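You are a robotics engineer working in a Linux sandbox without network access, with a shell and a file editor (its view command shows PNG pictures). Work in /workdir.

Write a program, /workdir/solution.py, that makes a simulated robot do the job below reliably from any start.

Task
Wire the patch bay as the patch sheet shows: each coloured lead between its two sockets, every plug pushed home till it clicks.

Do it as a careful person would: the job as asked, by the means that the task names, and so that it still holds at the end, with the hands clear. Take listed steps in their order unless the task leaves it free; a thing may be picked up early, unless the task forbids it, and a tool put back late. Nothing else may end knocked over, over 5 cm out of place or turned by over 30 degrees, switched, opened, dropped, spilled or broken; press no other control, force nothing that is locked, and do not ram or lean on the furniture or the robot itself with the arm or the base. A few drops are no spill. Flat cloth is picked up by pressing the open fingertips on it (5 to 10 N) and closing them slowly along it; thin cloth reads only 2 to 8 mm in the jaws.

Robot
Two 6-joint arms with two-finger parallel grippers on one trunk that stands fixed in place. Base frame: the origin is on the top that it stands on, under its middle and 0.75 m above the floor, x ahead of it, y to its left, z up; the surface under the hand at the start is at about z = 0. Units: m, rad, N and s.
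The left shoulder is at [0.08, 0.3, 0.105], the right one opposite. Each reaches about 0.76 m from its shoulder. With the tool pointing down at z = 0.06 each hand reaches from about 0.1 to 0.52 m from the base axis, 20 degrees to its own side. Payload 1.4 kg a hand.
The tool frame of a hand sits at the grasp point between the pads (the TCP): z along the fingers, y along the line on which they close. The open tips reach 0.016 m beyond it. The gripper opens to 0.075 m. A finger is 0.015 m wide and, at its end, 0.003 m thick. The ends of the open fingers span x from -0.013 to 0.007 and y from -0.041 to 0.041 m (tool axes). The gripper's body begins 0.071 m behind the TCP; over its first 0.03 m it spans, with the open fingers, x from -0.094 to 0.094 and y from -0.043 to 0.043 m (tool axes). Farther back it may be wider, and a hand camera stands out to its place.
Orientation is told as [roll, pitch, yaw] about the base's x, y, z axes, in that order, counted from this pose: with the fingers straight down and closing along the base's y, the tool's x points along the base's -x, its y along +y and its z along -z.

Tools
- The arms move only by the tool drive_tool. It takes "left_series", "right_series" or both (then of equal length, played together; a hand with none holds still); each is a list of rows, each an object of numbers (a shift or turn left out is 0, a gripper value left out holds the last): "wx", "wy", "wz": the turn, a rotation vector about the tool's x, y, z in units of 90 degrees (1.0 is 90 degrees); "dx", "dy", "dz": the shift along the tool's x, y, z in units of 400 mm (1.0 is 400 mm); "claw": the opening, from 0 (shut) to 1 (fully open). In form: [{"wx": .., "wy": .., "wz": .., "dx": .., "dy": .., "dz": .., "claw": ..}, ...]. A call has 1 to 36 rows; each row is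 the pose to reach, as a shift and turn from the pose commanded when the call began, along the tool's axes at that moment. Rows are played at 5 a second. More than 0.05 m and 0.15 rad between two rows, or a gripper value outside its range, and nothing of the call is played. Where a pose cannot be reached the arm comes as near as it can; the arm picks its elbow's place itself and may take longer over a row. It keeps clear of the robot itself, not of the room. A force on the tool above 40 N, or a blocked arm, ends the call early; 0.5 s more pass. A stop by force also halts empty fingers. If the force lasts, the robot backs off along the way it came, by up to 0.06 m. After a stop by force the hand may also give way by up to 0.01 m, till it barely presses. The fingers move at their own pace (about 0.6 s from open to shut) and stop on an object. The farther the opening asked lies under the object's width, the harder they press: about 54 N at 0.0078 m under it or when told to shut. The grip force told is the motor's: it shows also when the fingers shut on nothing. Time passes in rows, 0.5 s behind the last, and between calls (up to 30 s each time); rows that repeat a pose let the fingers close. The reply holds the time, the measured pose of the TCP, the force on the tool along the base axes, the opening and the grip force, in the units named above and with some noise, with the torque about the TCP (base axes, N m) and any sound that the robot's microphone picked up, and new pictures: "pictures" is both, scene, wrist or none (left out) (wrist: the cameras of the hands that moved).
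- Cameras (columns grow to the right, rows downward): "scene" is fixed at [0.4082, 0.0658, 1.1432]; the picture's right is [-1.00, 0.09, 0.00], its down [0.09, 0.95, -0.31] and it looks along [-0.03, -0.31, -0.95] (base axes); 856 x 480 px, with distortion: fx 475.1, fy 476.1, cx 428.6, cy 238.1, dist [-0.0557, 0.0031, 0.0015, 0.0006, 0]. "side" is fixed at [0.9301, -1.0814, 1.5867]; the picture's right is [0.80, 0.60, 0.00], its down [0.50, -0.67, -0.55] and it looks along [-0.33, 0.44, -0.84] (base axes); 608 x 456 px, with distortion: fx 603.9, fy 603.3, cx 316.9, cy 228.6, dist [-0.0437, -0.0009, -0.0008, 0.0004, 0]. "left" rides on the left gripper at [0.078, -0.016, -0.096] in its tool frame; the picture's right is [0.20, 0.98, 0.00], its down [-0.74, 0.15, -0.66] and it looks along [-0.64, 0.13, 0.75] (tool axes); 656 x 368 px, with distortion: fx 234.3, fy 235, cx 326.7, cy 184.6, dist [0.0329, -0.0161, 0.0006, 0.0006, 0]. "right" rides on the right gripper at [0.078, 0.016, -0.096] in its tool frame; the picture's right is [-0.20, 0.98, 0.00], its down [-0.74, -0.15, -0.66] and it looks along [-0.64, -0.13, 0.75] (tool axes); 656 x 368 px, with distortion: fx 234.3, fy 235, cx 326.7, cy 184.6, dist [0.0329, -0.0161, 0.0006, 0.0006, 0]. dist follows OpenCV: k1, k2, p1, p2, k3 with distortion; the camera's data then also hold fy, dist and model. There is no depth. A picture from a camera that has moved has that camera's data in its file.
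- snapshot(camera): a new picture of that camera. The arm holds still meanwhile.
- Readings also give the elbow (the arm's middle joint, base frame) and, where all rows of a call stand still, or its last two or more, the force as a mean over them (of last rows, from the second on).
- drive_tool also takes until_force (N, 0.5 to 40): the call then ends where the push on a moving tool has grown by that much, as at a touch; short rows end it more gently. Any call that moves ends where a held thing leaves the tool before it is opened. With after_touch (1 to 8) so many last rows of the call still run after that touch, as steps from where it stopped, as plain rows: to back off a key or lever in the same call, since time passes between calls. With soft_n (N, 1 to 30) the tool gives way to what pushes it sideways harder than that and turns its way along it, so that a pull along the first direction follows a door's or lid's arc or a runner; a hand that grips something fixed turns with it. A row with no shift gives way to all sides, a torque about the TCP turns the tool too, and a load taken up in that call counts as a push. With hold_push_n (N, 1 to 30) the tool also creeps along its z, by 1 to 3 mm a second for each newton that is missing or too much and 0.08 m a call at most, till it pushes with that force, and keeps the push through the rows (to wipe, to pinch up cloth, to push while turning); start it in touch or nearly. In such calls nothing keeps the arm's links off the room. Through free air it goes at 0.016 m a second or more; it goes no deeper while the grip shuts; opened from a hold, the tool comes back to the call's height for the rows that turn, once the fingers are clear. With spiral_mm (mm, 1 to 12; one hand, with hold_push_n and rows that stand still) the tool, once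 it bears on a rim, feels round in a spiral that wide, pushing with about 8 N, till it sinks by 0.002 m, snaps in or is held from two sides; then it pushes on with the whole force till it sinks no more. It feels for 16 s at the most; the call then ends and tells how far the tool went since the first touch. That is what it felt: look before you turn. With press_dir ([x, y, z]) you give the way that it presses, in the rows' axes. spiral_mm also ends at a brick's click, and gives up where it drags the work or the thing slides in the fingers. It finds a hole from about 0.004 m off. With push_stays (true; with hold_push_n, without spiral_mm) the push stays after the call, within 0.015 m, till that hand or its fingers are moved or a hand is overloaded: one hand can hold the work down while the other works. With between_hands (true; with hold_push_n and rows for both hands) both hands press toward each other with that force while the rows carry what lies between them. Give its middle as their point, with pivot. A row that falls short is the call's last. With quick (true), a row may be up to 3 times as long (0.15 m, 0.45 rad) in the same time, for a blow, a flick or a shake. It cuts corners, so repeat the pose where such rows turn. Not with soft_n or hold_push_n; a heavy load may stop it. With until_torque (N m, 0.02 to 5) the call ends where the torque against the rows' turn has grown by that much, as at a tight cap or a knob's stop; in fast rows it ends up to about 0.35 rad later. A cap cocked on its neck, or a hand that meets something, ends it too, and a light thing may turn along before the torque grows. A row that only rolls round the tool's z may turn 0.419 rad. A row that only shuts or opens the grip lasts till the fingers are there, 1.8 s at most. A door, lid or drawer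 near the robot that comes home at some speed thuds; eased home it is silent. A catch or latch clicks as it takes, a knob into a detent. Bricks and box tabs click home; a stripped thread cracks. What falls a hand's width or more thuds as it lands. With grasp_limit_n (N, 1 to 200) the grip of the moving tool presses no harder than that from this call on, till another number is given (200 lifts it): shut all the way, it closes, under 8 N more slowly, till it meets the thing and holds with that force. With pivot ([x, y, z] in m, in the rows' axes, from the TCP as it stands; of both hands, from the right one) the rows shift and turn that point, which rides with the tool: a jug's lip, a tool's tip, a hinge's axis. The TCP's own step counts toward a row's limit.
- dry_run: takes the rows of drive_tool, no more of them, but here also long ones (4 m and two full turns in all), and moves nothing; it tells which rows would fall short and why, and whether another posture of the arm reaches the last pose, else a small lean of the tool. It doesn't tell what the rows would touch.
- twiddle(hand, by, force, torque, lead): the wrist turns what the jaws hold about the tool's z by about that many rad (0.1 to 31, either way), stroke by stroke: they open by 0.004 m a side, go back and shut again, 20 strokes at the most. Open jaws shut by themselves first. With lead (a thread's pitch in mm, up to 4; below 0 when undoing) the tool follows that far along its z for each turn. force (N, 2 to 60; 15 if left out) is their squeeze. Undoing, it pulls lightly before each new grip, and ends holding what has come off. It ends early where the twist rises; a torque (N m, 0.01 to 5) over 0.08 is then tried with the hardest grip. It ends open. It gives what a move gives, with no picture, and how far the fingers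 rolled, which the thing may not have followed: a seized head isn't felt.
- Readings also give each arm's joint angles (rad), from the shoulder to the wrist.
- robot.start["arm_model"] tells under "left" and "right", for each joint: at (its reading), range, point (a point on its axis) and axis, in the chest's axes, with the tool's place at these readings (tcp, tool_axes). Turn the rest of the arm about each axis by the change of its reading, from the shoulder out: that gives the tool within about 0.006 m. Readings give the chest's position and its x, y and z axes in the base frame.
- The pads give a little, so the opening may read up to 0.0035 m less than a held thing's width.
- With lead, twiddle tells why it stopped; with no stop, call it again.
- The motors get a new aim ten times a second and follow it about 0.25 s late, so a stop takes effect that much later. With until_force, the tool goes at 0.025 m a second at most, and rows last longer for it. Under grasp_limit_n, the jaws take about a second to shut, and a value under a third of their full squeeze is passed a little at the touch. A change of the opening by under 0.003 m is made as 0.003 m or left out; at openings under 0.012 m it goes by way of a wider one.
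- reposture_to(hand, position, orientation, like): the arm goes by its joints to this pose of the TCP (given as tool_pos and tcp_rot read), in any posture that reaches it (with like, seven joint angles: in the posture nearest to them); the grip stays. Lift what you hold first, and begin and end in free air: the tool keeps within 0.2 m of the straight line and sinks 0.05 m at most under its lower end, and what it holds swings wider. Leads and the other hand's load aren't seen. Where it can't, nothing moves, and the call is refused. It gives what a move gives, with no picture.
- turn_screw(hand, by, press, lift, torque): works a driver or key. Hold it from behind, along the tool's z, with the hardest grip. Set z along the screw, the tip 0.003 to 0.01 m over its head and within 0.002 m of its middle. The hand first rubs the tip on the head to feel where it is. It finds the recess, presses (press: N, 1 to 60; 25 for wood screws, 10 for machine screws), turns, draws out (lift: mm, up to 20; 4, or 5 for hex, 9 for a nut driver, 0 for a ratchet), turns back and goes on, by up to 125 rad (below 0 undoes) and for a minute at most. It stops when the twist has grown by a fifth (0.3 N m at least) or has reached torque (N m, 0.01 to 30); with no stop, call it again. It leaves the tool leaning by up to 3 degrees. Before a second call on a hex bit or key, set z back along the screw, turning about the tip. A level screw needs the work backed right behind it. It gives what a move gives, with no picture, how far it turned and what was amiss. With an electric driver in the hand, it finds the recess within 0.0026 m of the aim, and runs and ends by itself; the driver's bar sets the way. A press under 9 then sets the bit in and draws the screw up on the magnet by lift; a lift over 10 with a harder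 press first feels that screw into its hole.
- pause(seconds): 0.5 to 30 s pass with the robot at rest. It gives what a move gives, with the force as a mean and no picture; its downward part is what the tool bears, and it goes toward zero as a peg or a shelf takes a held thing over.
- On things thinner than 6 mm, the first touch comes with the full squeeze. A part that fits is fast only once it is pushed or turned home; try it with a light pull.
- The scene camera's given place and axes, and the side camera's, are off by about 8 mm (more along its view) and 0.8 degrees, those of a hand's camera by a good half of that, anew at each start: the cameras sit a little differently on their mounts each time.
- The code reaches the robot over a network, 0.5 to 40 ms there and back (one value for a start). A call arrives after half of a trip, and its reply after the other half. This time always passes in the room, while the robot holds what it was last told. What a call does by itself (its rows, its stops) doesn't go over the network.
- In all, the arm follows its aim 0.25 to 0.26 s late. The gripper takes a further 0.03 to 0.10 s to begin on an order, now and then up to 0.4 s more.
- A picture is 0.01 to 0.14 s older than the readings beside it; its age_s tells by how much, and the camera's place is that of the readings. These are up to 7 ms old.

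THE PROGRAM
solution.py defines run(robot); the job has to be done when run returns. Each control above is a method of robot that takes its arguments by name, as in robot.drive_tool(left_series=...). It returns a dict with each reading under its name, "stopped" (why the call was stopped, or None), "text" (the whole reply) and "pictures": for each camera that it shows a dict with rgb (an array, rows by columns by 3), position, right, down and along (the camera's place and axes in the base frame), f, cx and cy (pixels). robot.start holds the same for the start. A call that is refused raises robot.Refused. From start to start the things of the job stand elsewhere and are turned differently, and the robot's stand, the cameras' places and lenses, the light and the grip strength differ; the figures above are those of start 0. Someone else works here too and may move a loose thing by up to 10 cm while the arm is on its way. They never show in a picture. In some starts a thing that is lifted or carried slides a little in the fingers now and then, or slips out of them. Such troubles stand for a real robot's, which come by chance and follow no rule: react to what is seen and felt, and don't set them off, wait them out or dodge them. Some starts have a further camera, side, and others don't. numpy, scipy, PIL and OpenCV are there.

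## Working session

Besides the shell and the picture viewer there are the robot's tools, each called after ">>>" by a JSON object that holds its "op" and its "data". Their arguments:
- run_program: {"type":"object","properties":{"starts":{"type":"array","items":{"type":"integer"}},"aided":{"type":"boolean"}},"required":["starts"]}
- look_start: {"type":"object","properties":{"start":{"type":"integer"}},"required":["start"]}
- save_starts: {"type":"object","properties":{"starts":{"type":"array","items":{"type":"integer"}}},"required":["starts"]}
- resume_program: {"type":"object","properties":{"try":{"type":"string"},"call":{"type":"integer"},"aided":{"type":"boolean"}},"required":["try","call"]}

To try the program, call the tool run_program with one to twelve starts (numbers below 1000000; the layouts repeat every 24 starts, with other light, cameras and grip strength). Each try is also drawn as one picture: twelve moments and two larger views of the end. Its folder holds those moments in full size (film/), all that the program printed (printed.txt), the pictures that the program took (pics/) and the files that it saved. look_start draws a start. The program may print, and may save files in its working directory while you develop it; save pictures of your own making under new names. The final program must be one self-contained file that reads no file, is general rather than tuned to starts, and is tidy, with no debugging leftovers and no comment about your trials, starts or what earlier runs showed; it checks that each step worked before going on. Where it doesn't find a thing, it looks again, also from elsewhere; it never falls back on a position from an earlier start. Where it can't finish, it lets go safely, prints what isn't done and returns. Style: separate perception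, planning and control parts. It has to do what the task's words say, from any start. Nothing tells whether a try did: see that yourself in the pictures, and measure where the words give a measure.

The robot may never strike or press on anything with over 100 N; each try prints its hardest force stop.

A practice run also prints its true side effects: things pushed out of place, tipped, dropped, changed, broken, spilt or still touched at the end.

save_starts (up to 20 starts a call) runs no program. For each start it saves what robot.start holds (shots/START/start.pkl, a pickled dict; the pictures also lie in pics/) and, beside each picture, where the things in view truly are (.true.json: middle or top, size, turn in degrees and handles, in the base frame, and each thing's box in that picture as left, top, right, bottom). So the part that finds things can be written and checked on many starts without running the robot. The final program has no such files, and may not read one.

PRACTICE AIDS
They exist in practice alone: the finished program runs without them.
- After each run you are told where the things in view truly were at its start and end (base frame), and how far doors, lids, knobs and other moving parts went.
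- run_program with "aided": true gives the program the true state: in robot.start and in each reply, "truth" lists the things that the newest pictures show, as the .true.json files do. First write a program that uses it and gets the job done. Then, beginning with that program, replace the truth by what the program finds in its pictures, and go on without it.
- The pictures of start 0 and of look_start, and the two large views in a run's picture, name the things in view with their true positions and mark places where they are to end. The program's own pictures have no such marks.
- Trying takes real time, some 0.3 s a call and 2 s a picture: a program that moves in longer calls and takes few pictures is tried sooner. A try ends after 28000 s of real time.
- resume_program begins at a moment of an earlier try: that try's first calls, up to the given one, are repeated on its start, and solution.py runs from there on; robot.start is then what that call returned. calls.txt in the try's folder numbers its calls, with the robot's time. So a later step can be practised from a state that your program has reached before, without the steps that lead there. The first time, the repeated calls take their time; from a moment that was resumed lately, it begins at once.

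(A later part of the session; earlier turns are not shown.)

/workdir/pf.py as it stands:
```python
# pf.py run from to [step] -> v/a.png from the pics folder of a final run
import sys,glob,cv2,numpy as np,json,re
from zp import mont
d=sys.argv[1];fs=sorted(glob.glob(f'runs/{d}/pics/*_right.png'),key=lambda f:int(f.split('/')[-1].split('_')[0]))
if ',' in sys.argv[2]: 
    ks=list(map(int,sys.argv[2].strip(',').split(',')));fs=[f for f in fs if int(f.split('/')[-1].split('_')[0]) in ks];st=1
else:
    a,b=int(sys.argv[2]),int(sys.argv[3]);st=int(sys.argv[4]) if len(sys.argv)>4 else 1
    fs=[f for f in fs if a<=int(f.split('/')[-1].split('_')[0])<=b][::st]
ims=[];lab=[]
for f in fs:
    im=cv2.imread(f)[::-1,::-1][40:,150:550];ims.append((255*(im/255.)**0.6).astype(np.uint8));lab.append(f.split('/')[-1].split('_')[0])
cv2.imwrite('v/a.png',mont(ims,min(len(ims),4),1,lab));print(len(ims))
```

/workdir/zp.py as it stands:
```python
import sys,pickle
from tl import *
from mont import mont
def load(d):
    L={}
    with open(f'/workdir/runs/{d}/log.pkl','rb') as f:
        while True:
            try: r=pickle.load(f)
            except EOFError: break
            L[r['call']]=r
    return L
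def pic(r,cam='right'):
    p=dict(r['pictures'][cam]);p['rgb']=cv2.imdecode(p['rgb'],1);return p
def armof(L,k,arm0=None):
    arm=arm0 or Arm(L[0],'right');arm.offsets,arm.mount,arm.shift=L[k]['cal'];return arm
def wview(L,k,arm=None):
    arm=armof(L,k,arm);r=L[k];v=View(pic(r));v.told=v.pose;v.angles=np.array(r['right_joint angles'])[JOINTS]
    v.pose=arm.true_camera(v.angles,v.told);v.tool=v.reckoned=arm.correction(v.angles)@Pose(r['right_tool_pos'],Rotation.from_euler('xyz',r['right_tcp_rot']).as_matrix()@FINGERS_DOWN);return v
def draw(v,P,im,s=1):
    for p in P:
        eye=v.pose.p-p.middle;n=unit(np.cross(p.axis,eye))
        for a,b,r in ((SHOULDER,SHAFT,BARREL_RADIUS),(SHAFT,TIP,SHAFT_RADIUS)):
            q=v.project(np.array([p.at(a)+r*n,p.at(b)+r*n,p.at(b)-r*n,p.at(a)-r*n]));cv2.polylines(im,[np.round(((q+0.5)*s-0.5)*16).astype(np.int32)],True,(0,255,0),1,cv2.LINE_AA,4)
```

```bash
cd /workdir && cat src/60_table.py src/55_room.py
```

```text
# =============================================================================
# Planning: moves over the table
# =============================================================================

GRIP_PLACE = -0.015
CABLE_PLACES = (-0.06, -0.085)
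STEEP = -34.0


class Grasp(namedtuple("Grasp", "plug place aside heading tilt")):
    """How to take a lying lead: at which place along the plug's axis, how far to its left, and with which stance."""

    @property
    def spot(self):
        return self.plug.at(self.place) + self.aside * np.cross(self.plug.axis, UP)


def on_table(place, heading, tilt):
    """Tool pose(s) with the pads over the place and the fingertips just on the table."""
    pose = tool_at(PAD, place, heading, tilt)
    lowest = pose.to_world([[-0.011, 0, 0.016], [0.005, 0, 0.016]])[..., 2].min(axis=-1)
    return pose.shifted(-lowest[..., None] * UP)


def wrapped(degrees):
    return (degrees + 180) % 360 - 180


def sides_of(plugs):
    """For each plug of a lead, the side to which its cable bends, seen from its tip: 1 left, -1 right."""
    if len(plugs) < 2:
        return [1]
    apart = (plugs[1].at(-0.09) - plugs[0].at(-0.09)) @ np.cross(plugs[0].axis, UP)
    return [1, -1] if apart > 0 else [-1, 1]


def finger_marks(places, along, aside=0.0, steep=True):
    """Points of the table that the fingers sweep when they close, that far left of the places, on things that lie along so."""
    lengthwise = [-0.008, 0.002, 0.012, 0.022] if steep else [-0.008, -0.002, 0.004, 0.01]
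    crosswise = np.append(np.linspace(-0.008, aside - 0.016, 3), np.linspace(0.008, aside + 0.016, 3))
    ahead_by, left_by = grid_of(lengthwise, crosswise).T[..., None]
    return places[..., None, :] + ahead_by * along[..., None, :] + left_by * np.cross(UP, along)[..., None, :]


def lead_marks(places, along, side):
    """Points of the table under a lead in its shape of rest, given where one plug is taken and its partner's side."""
    legs = grid_of(np.arange(-0.045, 0.11, 0.012), [0.0, PLUG_SPACING])
    bend = [(0.108 + 0.024 * np.sin(angle), 0.024 * (1 - np.cos(angle))) for angle in np.linspace(0, np.pi, 7)]
    ahead_by, aside = np.vstack([legs, bend]).T[..., None]
    return places[..., None, :] + ahead_by * along[..., None, :] + side * aside * np.cross(UP, along)[..., None, :]


class TablePlanner:
    """Finds reachable, clear poses to look at a lead, take a plug, drag it, and stand it up.

    A plug can be set into a socket only if it was taken steeply, from beyond its cable end. The wrist
    allows that near the shoulder alone, so a lead that lies farther out is first dragged to a stage there.
    """

    def __init__(self, room):
        self.room = room
        spots = grid_of(room.bay.p[0] + np.arange(-0.13, 0.061, 0.019), room.bay.p[1] + np.arange(-0.38, 0.381, 0.019),
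                        [0.0], np.arange(-70, 71, 10.0))
        spots = spots[room.gaps(spots[:, :3]) > 0.035]
        spots = spots[room.burden(on_table(spots[:, :3], spots[:, 3], STEEP), 0.012, 0.075) < np.inf]
        self.stages = spots[room.gaps(spots[:, :3] - 0.055 * ahead(spots[:, 3])) > 0.012]

    def viewpoint(self, target, heading):
        """A pose from which the hand's camera sees the target clear of the fingers."""
        tries = grid_of(np.arange(-90, 91, 15.0), np.arange(-20, 31, 10.0), [0.015, 0.035], [-0.08, 0.0, 0.08], [0.11, 0.15, 0.2])
        costs = abs(tries[:, 0] - heading) / 80 + abs(tries[:, 1]) / 30 + abs(tries[:, 2:]) @ [15.0, 7.5, 12.5]
        R = attitude(tries[:, 0], tries[:, 1])
        poses = Pose(target - (R @ tries[:, 2:, None])[..., 0], R)
        best = self.room.choose(poses, costs, 0.02, 0.05)
        return None if best is None else poses[best]

    def steepest(self, place, heading, least):
        """The pose with the pads at the place that is tilted back as far as the wrist and the room allow."""
        poses = tool_at(PAD, place, heading, np.arange(least, 45.0))
        return poses[int((2 * self.room.arm.posture(poses, 0.05)[1] + (self.room.clearance(poses) > -0.002)).argmax())]

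    def grasp(self, holds, plugs, clutter, about=None):
        """The best way to take one of the holds (plug, place, handicap), with room for the fingers. None if there is none.

        Where the hand is over the plug already, about is its heading, and it has to stay near that.
        """
        grasps, costs = [], []
        for (plug, place, handicap), aside, steep in product(holds, (0.0, -0.0035, 0.0035, -0.007, 0.007), (True, False)):
            marks = finger_marks(plug.at(place), -plug.axis, aside, steep)
            gaps = np.min([clutter.gaps(marks)] + [other.gaps(marks, -0.07) - 0.005 for other in plugs if other is not plug], axis=0)
            burden = handicap + 2000 * abs(aside) + 300 * np.mean(gaps < 0.0005) ** 0.3 + 25 * np.mean(gaps < 0.005) ** 0.3
            for skew, tilt in product((0, -9, 9, 180), (STEEP, STEEP + 1.5, STEEP + 3, -22) if steep else (-10, 0, 15, 30)):
                heading = wrapped(heading_of(-plug.axis) + skew)
                if about is None or abs(wrapped(heading - about)) < 50:
                    grasps.append(Grasp(plug, place, aside, heading, tilt))
                    costs.append(burden + abs(skew) + 0.4 * (tilt - STEEP) + 15 * (tilt > STEEP + 3))
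        if not grasps:
            return None
        poses = on_table(*map(np.array, zip(*[(grasp.spot, grasp.heading, grasp.tilt) for grasp in grasps])))
        best = self.room.choose(poses, np.array(costs) / 20, *((0.005, 0.05) if about is None else (0.002, 0.04)))
        return None if best is None else grasps[best]

    def drag(self, pose, plug, side, clutter, least):
        """Poses that drag the lead in the jaws to a stage, or that at least turn it toward one."""
        start, place = pose.to_world(PAD) * [1, 1, 0], plug.at(GRIP_PLACE) * [1, 1, 0]
        heading, tilt = stance_of(pose)
        spots, along = self.stages[:, :3], ahead(self.stages[:, 3])
        swing = wrapped(self.stages[:, 3] - heading_of(-plug.axis))
        parts = np.linspace(0, 1, 7)[1:]
        marks, beside = lead_marks(spots, along, side), side * PLUG_SPACING * np.cross(UP, along)
        trails = place + parts[:, None] * (spots - place)[:, None]
        trails = np.concatenate([trails, trails + beside[:, None]], axis=1)
        costs = norm(spots - place) + 0.0012 * abs(swing)
        costs += 0.2 * (costs < least) + 3 * np.maximum(0.025 - self.room.gaps(spots + beside), 0)
        costs += 15 * np.maximum(0.014 - clutter.gaps(finger_marks(spots, along)).min(axis=1), 0)
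        costs += 0.25 * np.sqrt(np.mean(clutter.gaps(marks) < 0.01, axis=1)) + 0.2 * np.mean(self.room.gaps(marks) < 0, axis=1)
        costs += 0.2 * np.mean(clutter.gaps(trails) < 0.015, axis=1)
        costs += 0.5 * np.maximum(side * (spots - place) @ np.cross(plug.axis, UP), 0)
        order = np.argsort(costs)[:400]
        ends = spots[order] + (start - place) @ unit(-plug.axis * [1, 1, 0]) * along[order]
        for share in (1.0, 0.6, 0.3, 0.0):
            places = start + parts[:, None] * (ends - start)[:, None]
            paths = on_table(places, heading + share * swing[order, None] * parts, tilt)
            free = (self.room.gaps(places) > 0.008).all(axis=1)
            best = self.room.choose(paths[free], costs[order][free] / 0.05, 0.002, 0.0)
            if best is not None:
                return list(paths[free][best])
        return None

    def raising(self, pose, held, side):
        """Poses that stand the held plug upright close over the table, so that the lead keeps its shape."""
        heading, tilt = stance_of(pose)
        start = pose.to_world(held.tip)
        tries = grid_of(np.arange(-0.02, 0.2, 0.02), np.arange(-0.2, 0.21, 0.02), np.arange(-60, 61, 10.0))
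        ends = start * [1, 1, 0] + np.column_stack([tries[:, :2], np.full(len(tries), 0.022)])
        partner = ends * [1, 1, 0] + 0.055 * ahead(tries[:, 2] + 90 * side)
        costs = norm(tries[:, :2] - [0.04, 0]) + 0.001 * abs(tries[:, 2] - heading)
        costs += 3 * np.maximum(0.04 - self.room.gaps(partner), 0) + 3 * np.maximum(ends[:, 0] - self.room.bay.p[0] - 0.08, 0)
        costs += 0.5 * np.maximum((ends - start) @ ahead(heading + 90 * side) - 0.015, 0)
        parts = np.array([0.3, 0.5, 0.75, 1.0])
        paths = tool_at(held.tip, start + 0.008 * UP + parts[:, None] * (ends - start)[:, None],
                        heading + parts * (tries[:, 2:] - heading), tilt + parts * (upright_tilt(held) - tilt))
        best = self.room.choose(paths, costs / 0.06, 0.008, 0.03)
        return None if best is None else list(paths[best])

    def laying(self, held, side, clutter):
        """Poses that lower the hanging lead on a free part of the table, with its plugs apart, and tip it over there."""
        bay = self.room.bay.p
        spots = grid_of(bay[0] + np.arange(-0.14, 0.011, 0.02), bay[1] + np.arange(-0.38, 0.381, 0.02), [0.0], np.arange(-40, 41, 10.0))
        tips, headings = spots[:, :3], spots[:, 3]
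        along, aside = ahead(headings), ahead(headings + 90 * side)
        grips = tips + (TIP - GRIP_PLACE) * along
        marks = lead_marks(grips, along, side)
        off_stage = norm(np.column_stack([grips, headings / 500])[:, None] - self.stages * [1, 1, 1, 1 / 500]).min(axis=1)
        costs = 0.2 * norm(tips - bay) + off_stage
        costs += np.sqrt(np.mean(self.room.gaps(marks) < 0.035, axis=1)) + 0.4 * np.sqrt(np.mean(clutter.gaps(marks) < 0.02, axis=1))
        places = np.stack([tips + 0.025 * aside - 0.015 * along] + [tips] * 4, axis=1) + np.outer([0.11, 0.018, 0.012, 0.01, 0.01], UP)
        paths = tool_at(held.tip, places, headings[:, None], upright_tilt(held) - np.array([0, 0, 25, 50, 68]))
        best = self.room.choose(paths, costs / 0.06, 0.005, 0.03)
        return None if best is None else list(paths[best])


def carrying(room, start, held, place, heights):
    """Poses that take the upright plug from the start through those heights over a place, or as near as the arm allows.

    The hand turns little, and not so that the elbow swings back into the sheet on the way.
    """
    tries = grid_of(np.arange(0.0, 0.13, 0.015), np.arange(-100.0, 101.0, 5.0), [0.0, 5.0, 10.0])
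    parts, costs, poses = np.linspace(0.25, 1, 4)[:, None], abs(tries) @ [800.0, 0.6, 2.0] / 30, [start]
    for height in heights:
        tolerated = np.clip(room.burden(Pose.stack(poses[-1:]), -1.0, -0.1)[0] + 0.3, 1.2, 3.0)
        before = np.append(poses[-1].to_world(held.tip), stance_of(poses[-1]))
        places = place * [1, 1, 0] + height * UP + tries[:, :1] * ahead(heading_of(place - room.shoulder))
        ends = np.column_stack([places, before[3] + tries[:, 1], upright_tilt(held) + tries[:, 2]])
        stations = before + parts * (ends - before)[:, None]
        paths = tool_at(held.tip, stations[..., :3], stations[..., 3], stations[..., 4])
        best = room.choose(paths, costs, 0.002, np.array([-0.1, -0.1, -0.1, 0.03]), tolerated)
        poses.append(room.best_of(paths[:, -1], costs, 0.005) if best is None else paths[best, -1])
    return poses[1:]


def upright_tilt(held):
    """The tool's tilt at which the plug in its jaws points straight down."""
    return np.degrees(np.arctan2(held.axis[0], held.axis[2]))


# =============================================================================
# Planning: what the hand has to keep clear of
# =============================================================================

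PAD = np.array([-0.004, 0.0, 0.012])
FINGERTIP = np.array([-0.003, 0.0, 0.016])
CORNER = np.array([-0.094, 0.0, -0.071])
ARCH_TOP = 0.22
# Shares of the way from the shoulder to the elbow, and the room that the upper arm needs round them.
UPPER_ARM = np.array([(0.2, 0.052), (0.3, 0.048), (0.4, 0.044), (0.55, 0.044), (0.7, 0.044), (0.85, 0.044), (1.0, 0.048)])


def ahead(heading_deg):
    angle = np.radians(heading_deg)
    return np.stack([np.cos(angle), np.sin(angle), np.zeros_like(angle)], -1)


def heading_of(vector):
    return np.degrees(np.arctan2(vector[..., 1], vector[..., 0]))


def stance_of(pose):
    """Heading and tilt of the tool, in degrees."""
    heading = heading_of(np.cross(pose.R[:, 1], UP))
    return heading, np.degrees(np.arctan2(pose.R[:, 2] @ ahead(heading), -pose.R[2, 2]))


def tool_at(point, place, heading, tilt):
    """The tool pose(s) with that heading and tilt that bring a point of the tool to the place."""
    return Pose.placing(point, place, attitude(heading, tilt))


def hand_spheres(width):
    """Centres and radii of spheres along the edges of the fingers, the palm and the camera, in the tool's frame."""
    spheres = [(x, side * (width / 2 + 0.003 + 0.022 * part), 0.016 - 0.087 * part, 0.0)
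               for part in np.linspace(0, 1, 6) for side in (-1, 1)
               for x in np.linspace(0.007, -0.013 - 0.082 * part, 2 + round(2 * part))]
    spheres += [(x, y, z, 0.0) for x in (-0.095, -0.05, 0.0) for y in (-0.043, 0.0, 0.043) for z in (-0.071, -0.101)]
    spheres += [(0.085, 0.016, -0.105, 0.028), (0.04, 0.008, -0.115, 0.025), (0.0, 0.0, -0.13, 0.04), (0.0, 0.0, -0.19, 0.04)]
    spheres = np.array(spheres)
    return spheres[:, :3], spheres[:, 3]


def blank_out_hand(view, width):
    """Mark the fingers and the palm in a view of the hand's own camera."""
    points, radii = hand_spheres(width)
    finger = (radii == 0) & (points[:, 2] > -0.075)
    for part in (finger & (points[:, 1] > 0), finger & (points[:, 1] < 0), (radii == 0) & (points[:, 2] < -0.07)):
        inner = points[part] * [1, 0, 1] + np.sign(points[part] * [0, 1, 0]) * (width / 2 - 0.002)
        view.blank_out(view.tool.to_world(np.vstack([points[part], inner])))


def box_gaps(beyond):
    """How far points are from a box, given by how much they lie beyond each of its faces."""
    return norm(np.maximum(beyond, 0)) + np.minimum(beyond.max(axis=-1), 0)


class Room:
    """The bay, the sheet's stand and the robot's own trunk and shoulder, and the arm that moves among them."""

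    def __init__(self, bay, stand, arm):
        self.bay, self.stand, self.arm = bay, stand, arm
        self.shoulder = arm.points[0]
        self.holes = bay.to_world(SOCKETS)

    def stand_gaps(self, points):
        x, y, z = np.moveaxis(self.stand.to_own(points), -1, 0)
        return box_gaps(np.stack([x * np.cos(CARD_LEAN) + z * np.sin(CARD_LEAN), -x - STAND_DEPTH,
                                  abs(y) - CARD_HALF_WIDTH, z - CARD_LENGTH * np.cos(CARD_LEAN)], -1))

    def gaps(self, points, headroom=0.0):
        """How far points are from the nearest of these things; headroom makes the bay that much taller."""
        own = self.bay.to_own(points)
        bay = box_gaps(np.concatenate([abs(own[..., :2]) - BAY_HALF, own[..., 2:] - headroom], -1))
        shoulder = np.maximum(norm(points[..., :2] - self.shoulder[:2]) - 0.06, points[..., 2] - 0.135)
        return np.minimum.reduce([bay, self.stand_gaps(points), shoulder, norm(points[..., :2]) - 0.088])

    def clearance(self, poses, width=0.03, headroom=0.0):
        """How far the hand is from the nearest of these things at the pose(s)."""
        centres, radii = hand_spheres(width)
        return (self.gaps(poses.to_world(centres), headroom) - radii).min(axis=-1)

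    def burden(self, poses, gap, margin):
        """By how many centimetres the upper arm is too near the sheet at the poses.

        It is infinite where the hand isn't clear by the gap, or a joint is within the margin of its limit.
        """
        burden = np.full(poses.p.shape[:-1], np.inf)
        clear = self.clearance(poses) > gap
        if clear.any():
            joints, reached = self.arm.posture(poses[clear], np.broadcast_to(margin, clear.shape)[clear, None])
            axis = joints[:, 1, None] + UPPER_ARM[:, :1] * (joints[:, 2] - joints[:, 1])[:, None]
            burden[clear] = np.where(reached, 100 * (UPPER_ARM[:, 1] - self.stand_gaps(axis)).max(axis=-1, initial=0), np.inf)
        return burden

    def choose(self, paths, costs, gap, margin, tolerated=0.0):
        """The number of the path, or single pose, whose cost and worst burden add up to the least. None if none will do."""
        order, best, least = np.argsort(costs, kind="stable"), None, np.inf
        for start in range(0, len(order), 60):
            batch = order[start:start + 60]
            if costs[batch[0]] >= least:
                break
            burdens = self.burden(paths[batch], gap, margin).reshape(len(batch), -1) - tolerated
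            totals = costs[batch] + burdens.max(axis=1, initial=0)
            if totals.min() < least:
                best, least = batch[totals.argmin()], totals.min()
        return best

    def best_of(self, poses, costs, gap, margin=0.03):
        """The pose that is chosen so, or else the cheapest."""
        best = self.choose(poses, costs, gap, margin)
        return poses[costs.argmin() if best is None else best]

    def blank_out(self, view):
        """Mark the bay and the sheet in a view as no place for a lead that lies on the table."""
        box = grid_of([-1, 1], [-1, 1], [-1, 0]) * np.append(BAY_HALF - 0.002, BAY_HEIGHT)
        card = grid_of([0.005, CARD_LENGTH], [-CARD_HALF_WIDTH, CARD_HALF_WIDTH], [0])
        foot = grid_of([-1, 1], [-1, 1], [-1]) * np.append(BAY_HALF + [0.0, BAY_FOOT], BAY_HEIGHT - 0.002)
        view.blank_out(self.bay.to_world(box))
        view.blank_out(self.bay.to_world(foot))
        view.blank_out((self.stand @ CARD_FACE).to_world(card))
```

```bash
cd /workdir && cat runs/060_start7207/calls.txt | awk '{print $1,$2,$3,$4,$5,$6}' | sed -n '195,300p' | cut -c1-60 | paste - - - - | head -40; ls runs/060_start7207/pics | wc -l; python3 pf.py 060_start7207 205 275 2
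```

```text
195 343.3 s drive_tool  	196 344.0 s drive_tool  	197 348.5 s drive_tool  	198 349.6 s drive_tool  
199 351.6 s drive_tool  	200 353.5 s drive_tool  	201 356.9 s drive_tool  	202 358.2 s drive_tool  
203 360.0 s drive_tool  	204 361.5 s drive_tool  	205 362.6 s drive_tool  	206 368.6 s drive_tool  
207 369.7 s drive_tool  	208 370.8 s drive_tool  	209 370.8 s snapshot  	210 376.3 s drive_tool  
211 377.0 s drive_tool  	212 382.7 s drive_tool  	213 383.9 s drive_tool  	214 385.7 s drive_tool  
215 387.5 s drive_tool  	216 388.9 s drive_tool  	217 391.3 s drive_tool  	218 392.4 s drive_tool  
219 394.0 s drive_tool  	220 395.3 s drive_tool  	221 396.7 s drive_tool  	222 397.8 s drive_tool  
223 398.9 s drive_tool  	224 398.9 s snapshot  	225 400.8 s drive_tool  	226 401.5 s drive_tool  
227 407.2 s drive_tool  	228 408.3 s drive_tool  	229 409.7 s drive_tool  	230 411.6 s drive_tool  
231 412.7 s drive_tool  	232 413.9 s drive_tool  	233 413.9 s snapshot  	234 419.2 s drive_tool  
235 419.9 s drive_tool  	236 424.2 s drive_tool  	237 425.3 s drive_tool  	238 427.1 s drive_tool  
239 428.6 s drive_tool  	240 432.0 s drive_tool  	241 433.4 s drive_tool  	242 435.2 s drive_tool  
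243 436.6 s drive_tool  	244 437.9 s drive_tool  	245 442.6 s drive_tool  	246 446.2 s drive_tool  
247 450.1 s drive_tool  	248 453.7 s drive_tool  	249 456.8 s drive_tool  	250 460.4 s drive_tool  
251 463.6 s drive_tool  	252 467.1 s drive_tool  	253 470.2 s drive_tool  	254 473.8 s drive_tool  
255 476.9 s drive_tool  	256 480.4 s drive_tool  	257 483.6 s drive_tool  	258 487.2 s drive_tool  
259 490.3 s drive_tool  	260 493.8 s drive_tool  	261 496.9 s drive_tool  	262 500.5 s drive_tool  
263 502.3 s drive_tool  	264 506.1 s drive_tool  	265 508.8 s drive_tool  	266 512.3 s drive_tool  
267 515.4 s drive_tool  	268 519.0 s drive_tool  	269 520.5 s drive_tool  	270 524.1 s drive_tool  
271 527.6 s drive_tool  	272 530.6 s drive_tool  	273 534.1 s drive_tool  	274 535.8 s drive_tool  
275 539.7 s drive_tool  	276 543.2 s drive_tool  	277 546.4 s drive_tool  	278 549.9 s drive_tool  
279 551.6 s drive_tool  	280 555.6 s drive_tool  	281 559.1 s drive_tool  	282 562.2 s drive_tool  
283 565.8 s drive_tool  	284 567.5 s drive_tool  	285 571.6 s drive_tool  	286 576.3 s drive_tool  
287 581.4 s drive_tool  	288 582.6 s drive_tool  	289 583.7 s drive_tool  	290 584.6 s drive_tool  
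291 585.6 s drive_tool  	292 585.6 s snapshot  	293 587.0 s drive_tool  	294 587.8 s drive_tool  
295 589.5 s drive_tool  	296 590.6 s drive_tool  	297 592.3 s drive_tool  	298 593.7 s drive_tool  
299 597.0 s drive_tool  	300 598.4 s drive_tool  		
680
8
```

View /workdir/v/a.png

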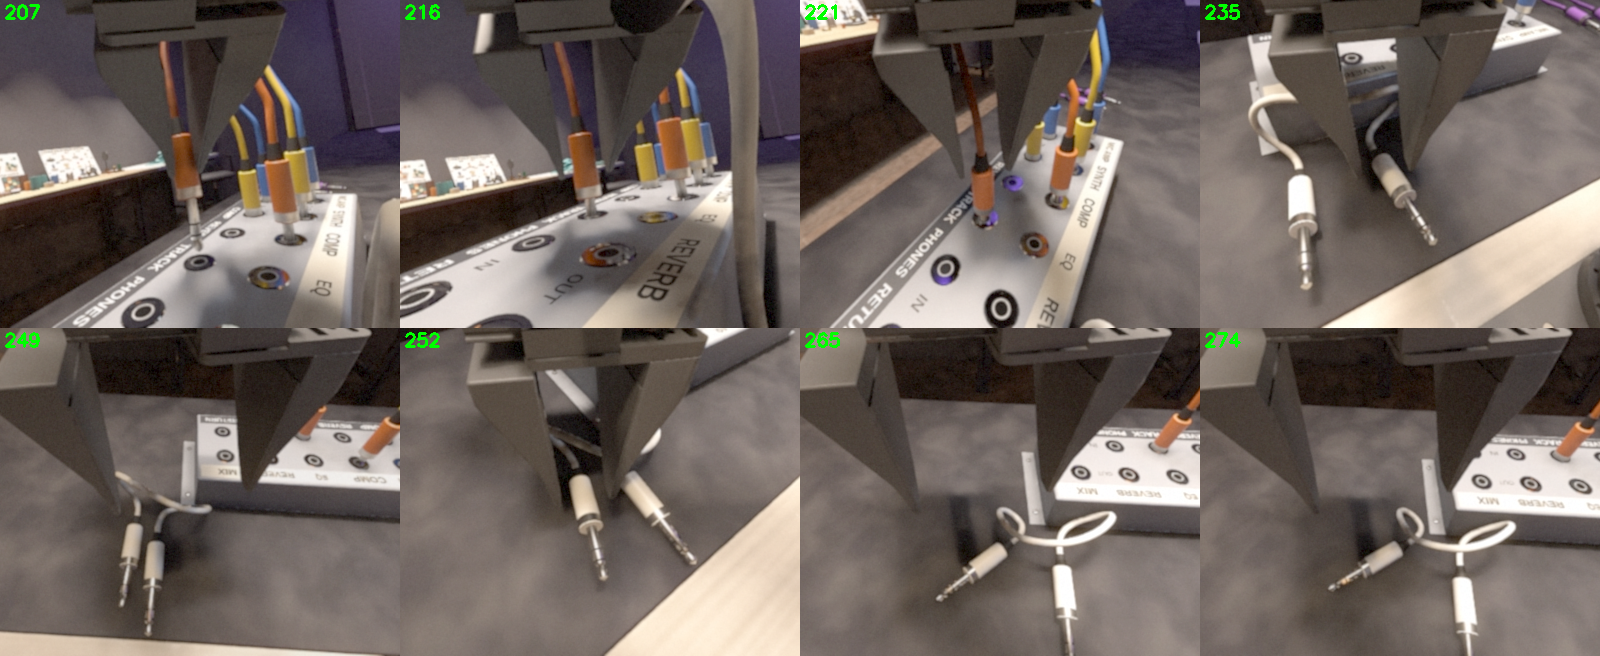

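```bash
cd /workdir && ls runs/060_start7207/pics/*_right.png | sed 's/.*\///; s/_right.png//' | sort -n | awk '$1>=275' | head -90 | tr '\n' ' '; python3 pf.py 060_start7207 276 360 2
```

```text
276 281 285 286 288 290 293 295 297 299 302 304 305 308 311 312 314 316 317 319 322 323 325 327 328 339 341 349 351 353 355 362 364 366 368 370 372 379 381 383 385 392 394 396 398 401 402 404 407 409 411 413 415 417 419 421 422 423 424 425 429 430 434 435 436 440 444 445 446 451 452 456 457 461 462 470 471 472 479 481 483 485 487 489 491 493 495 497 498 499 16
```

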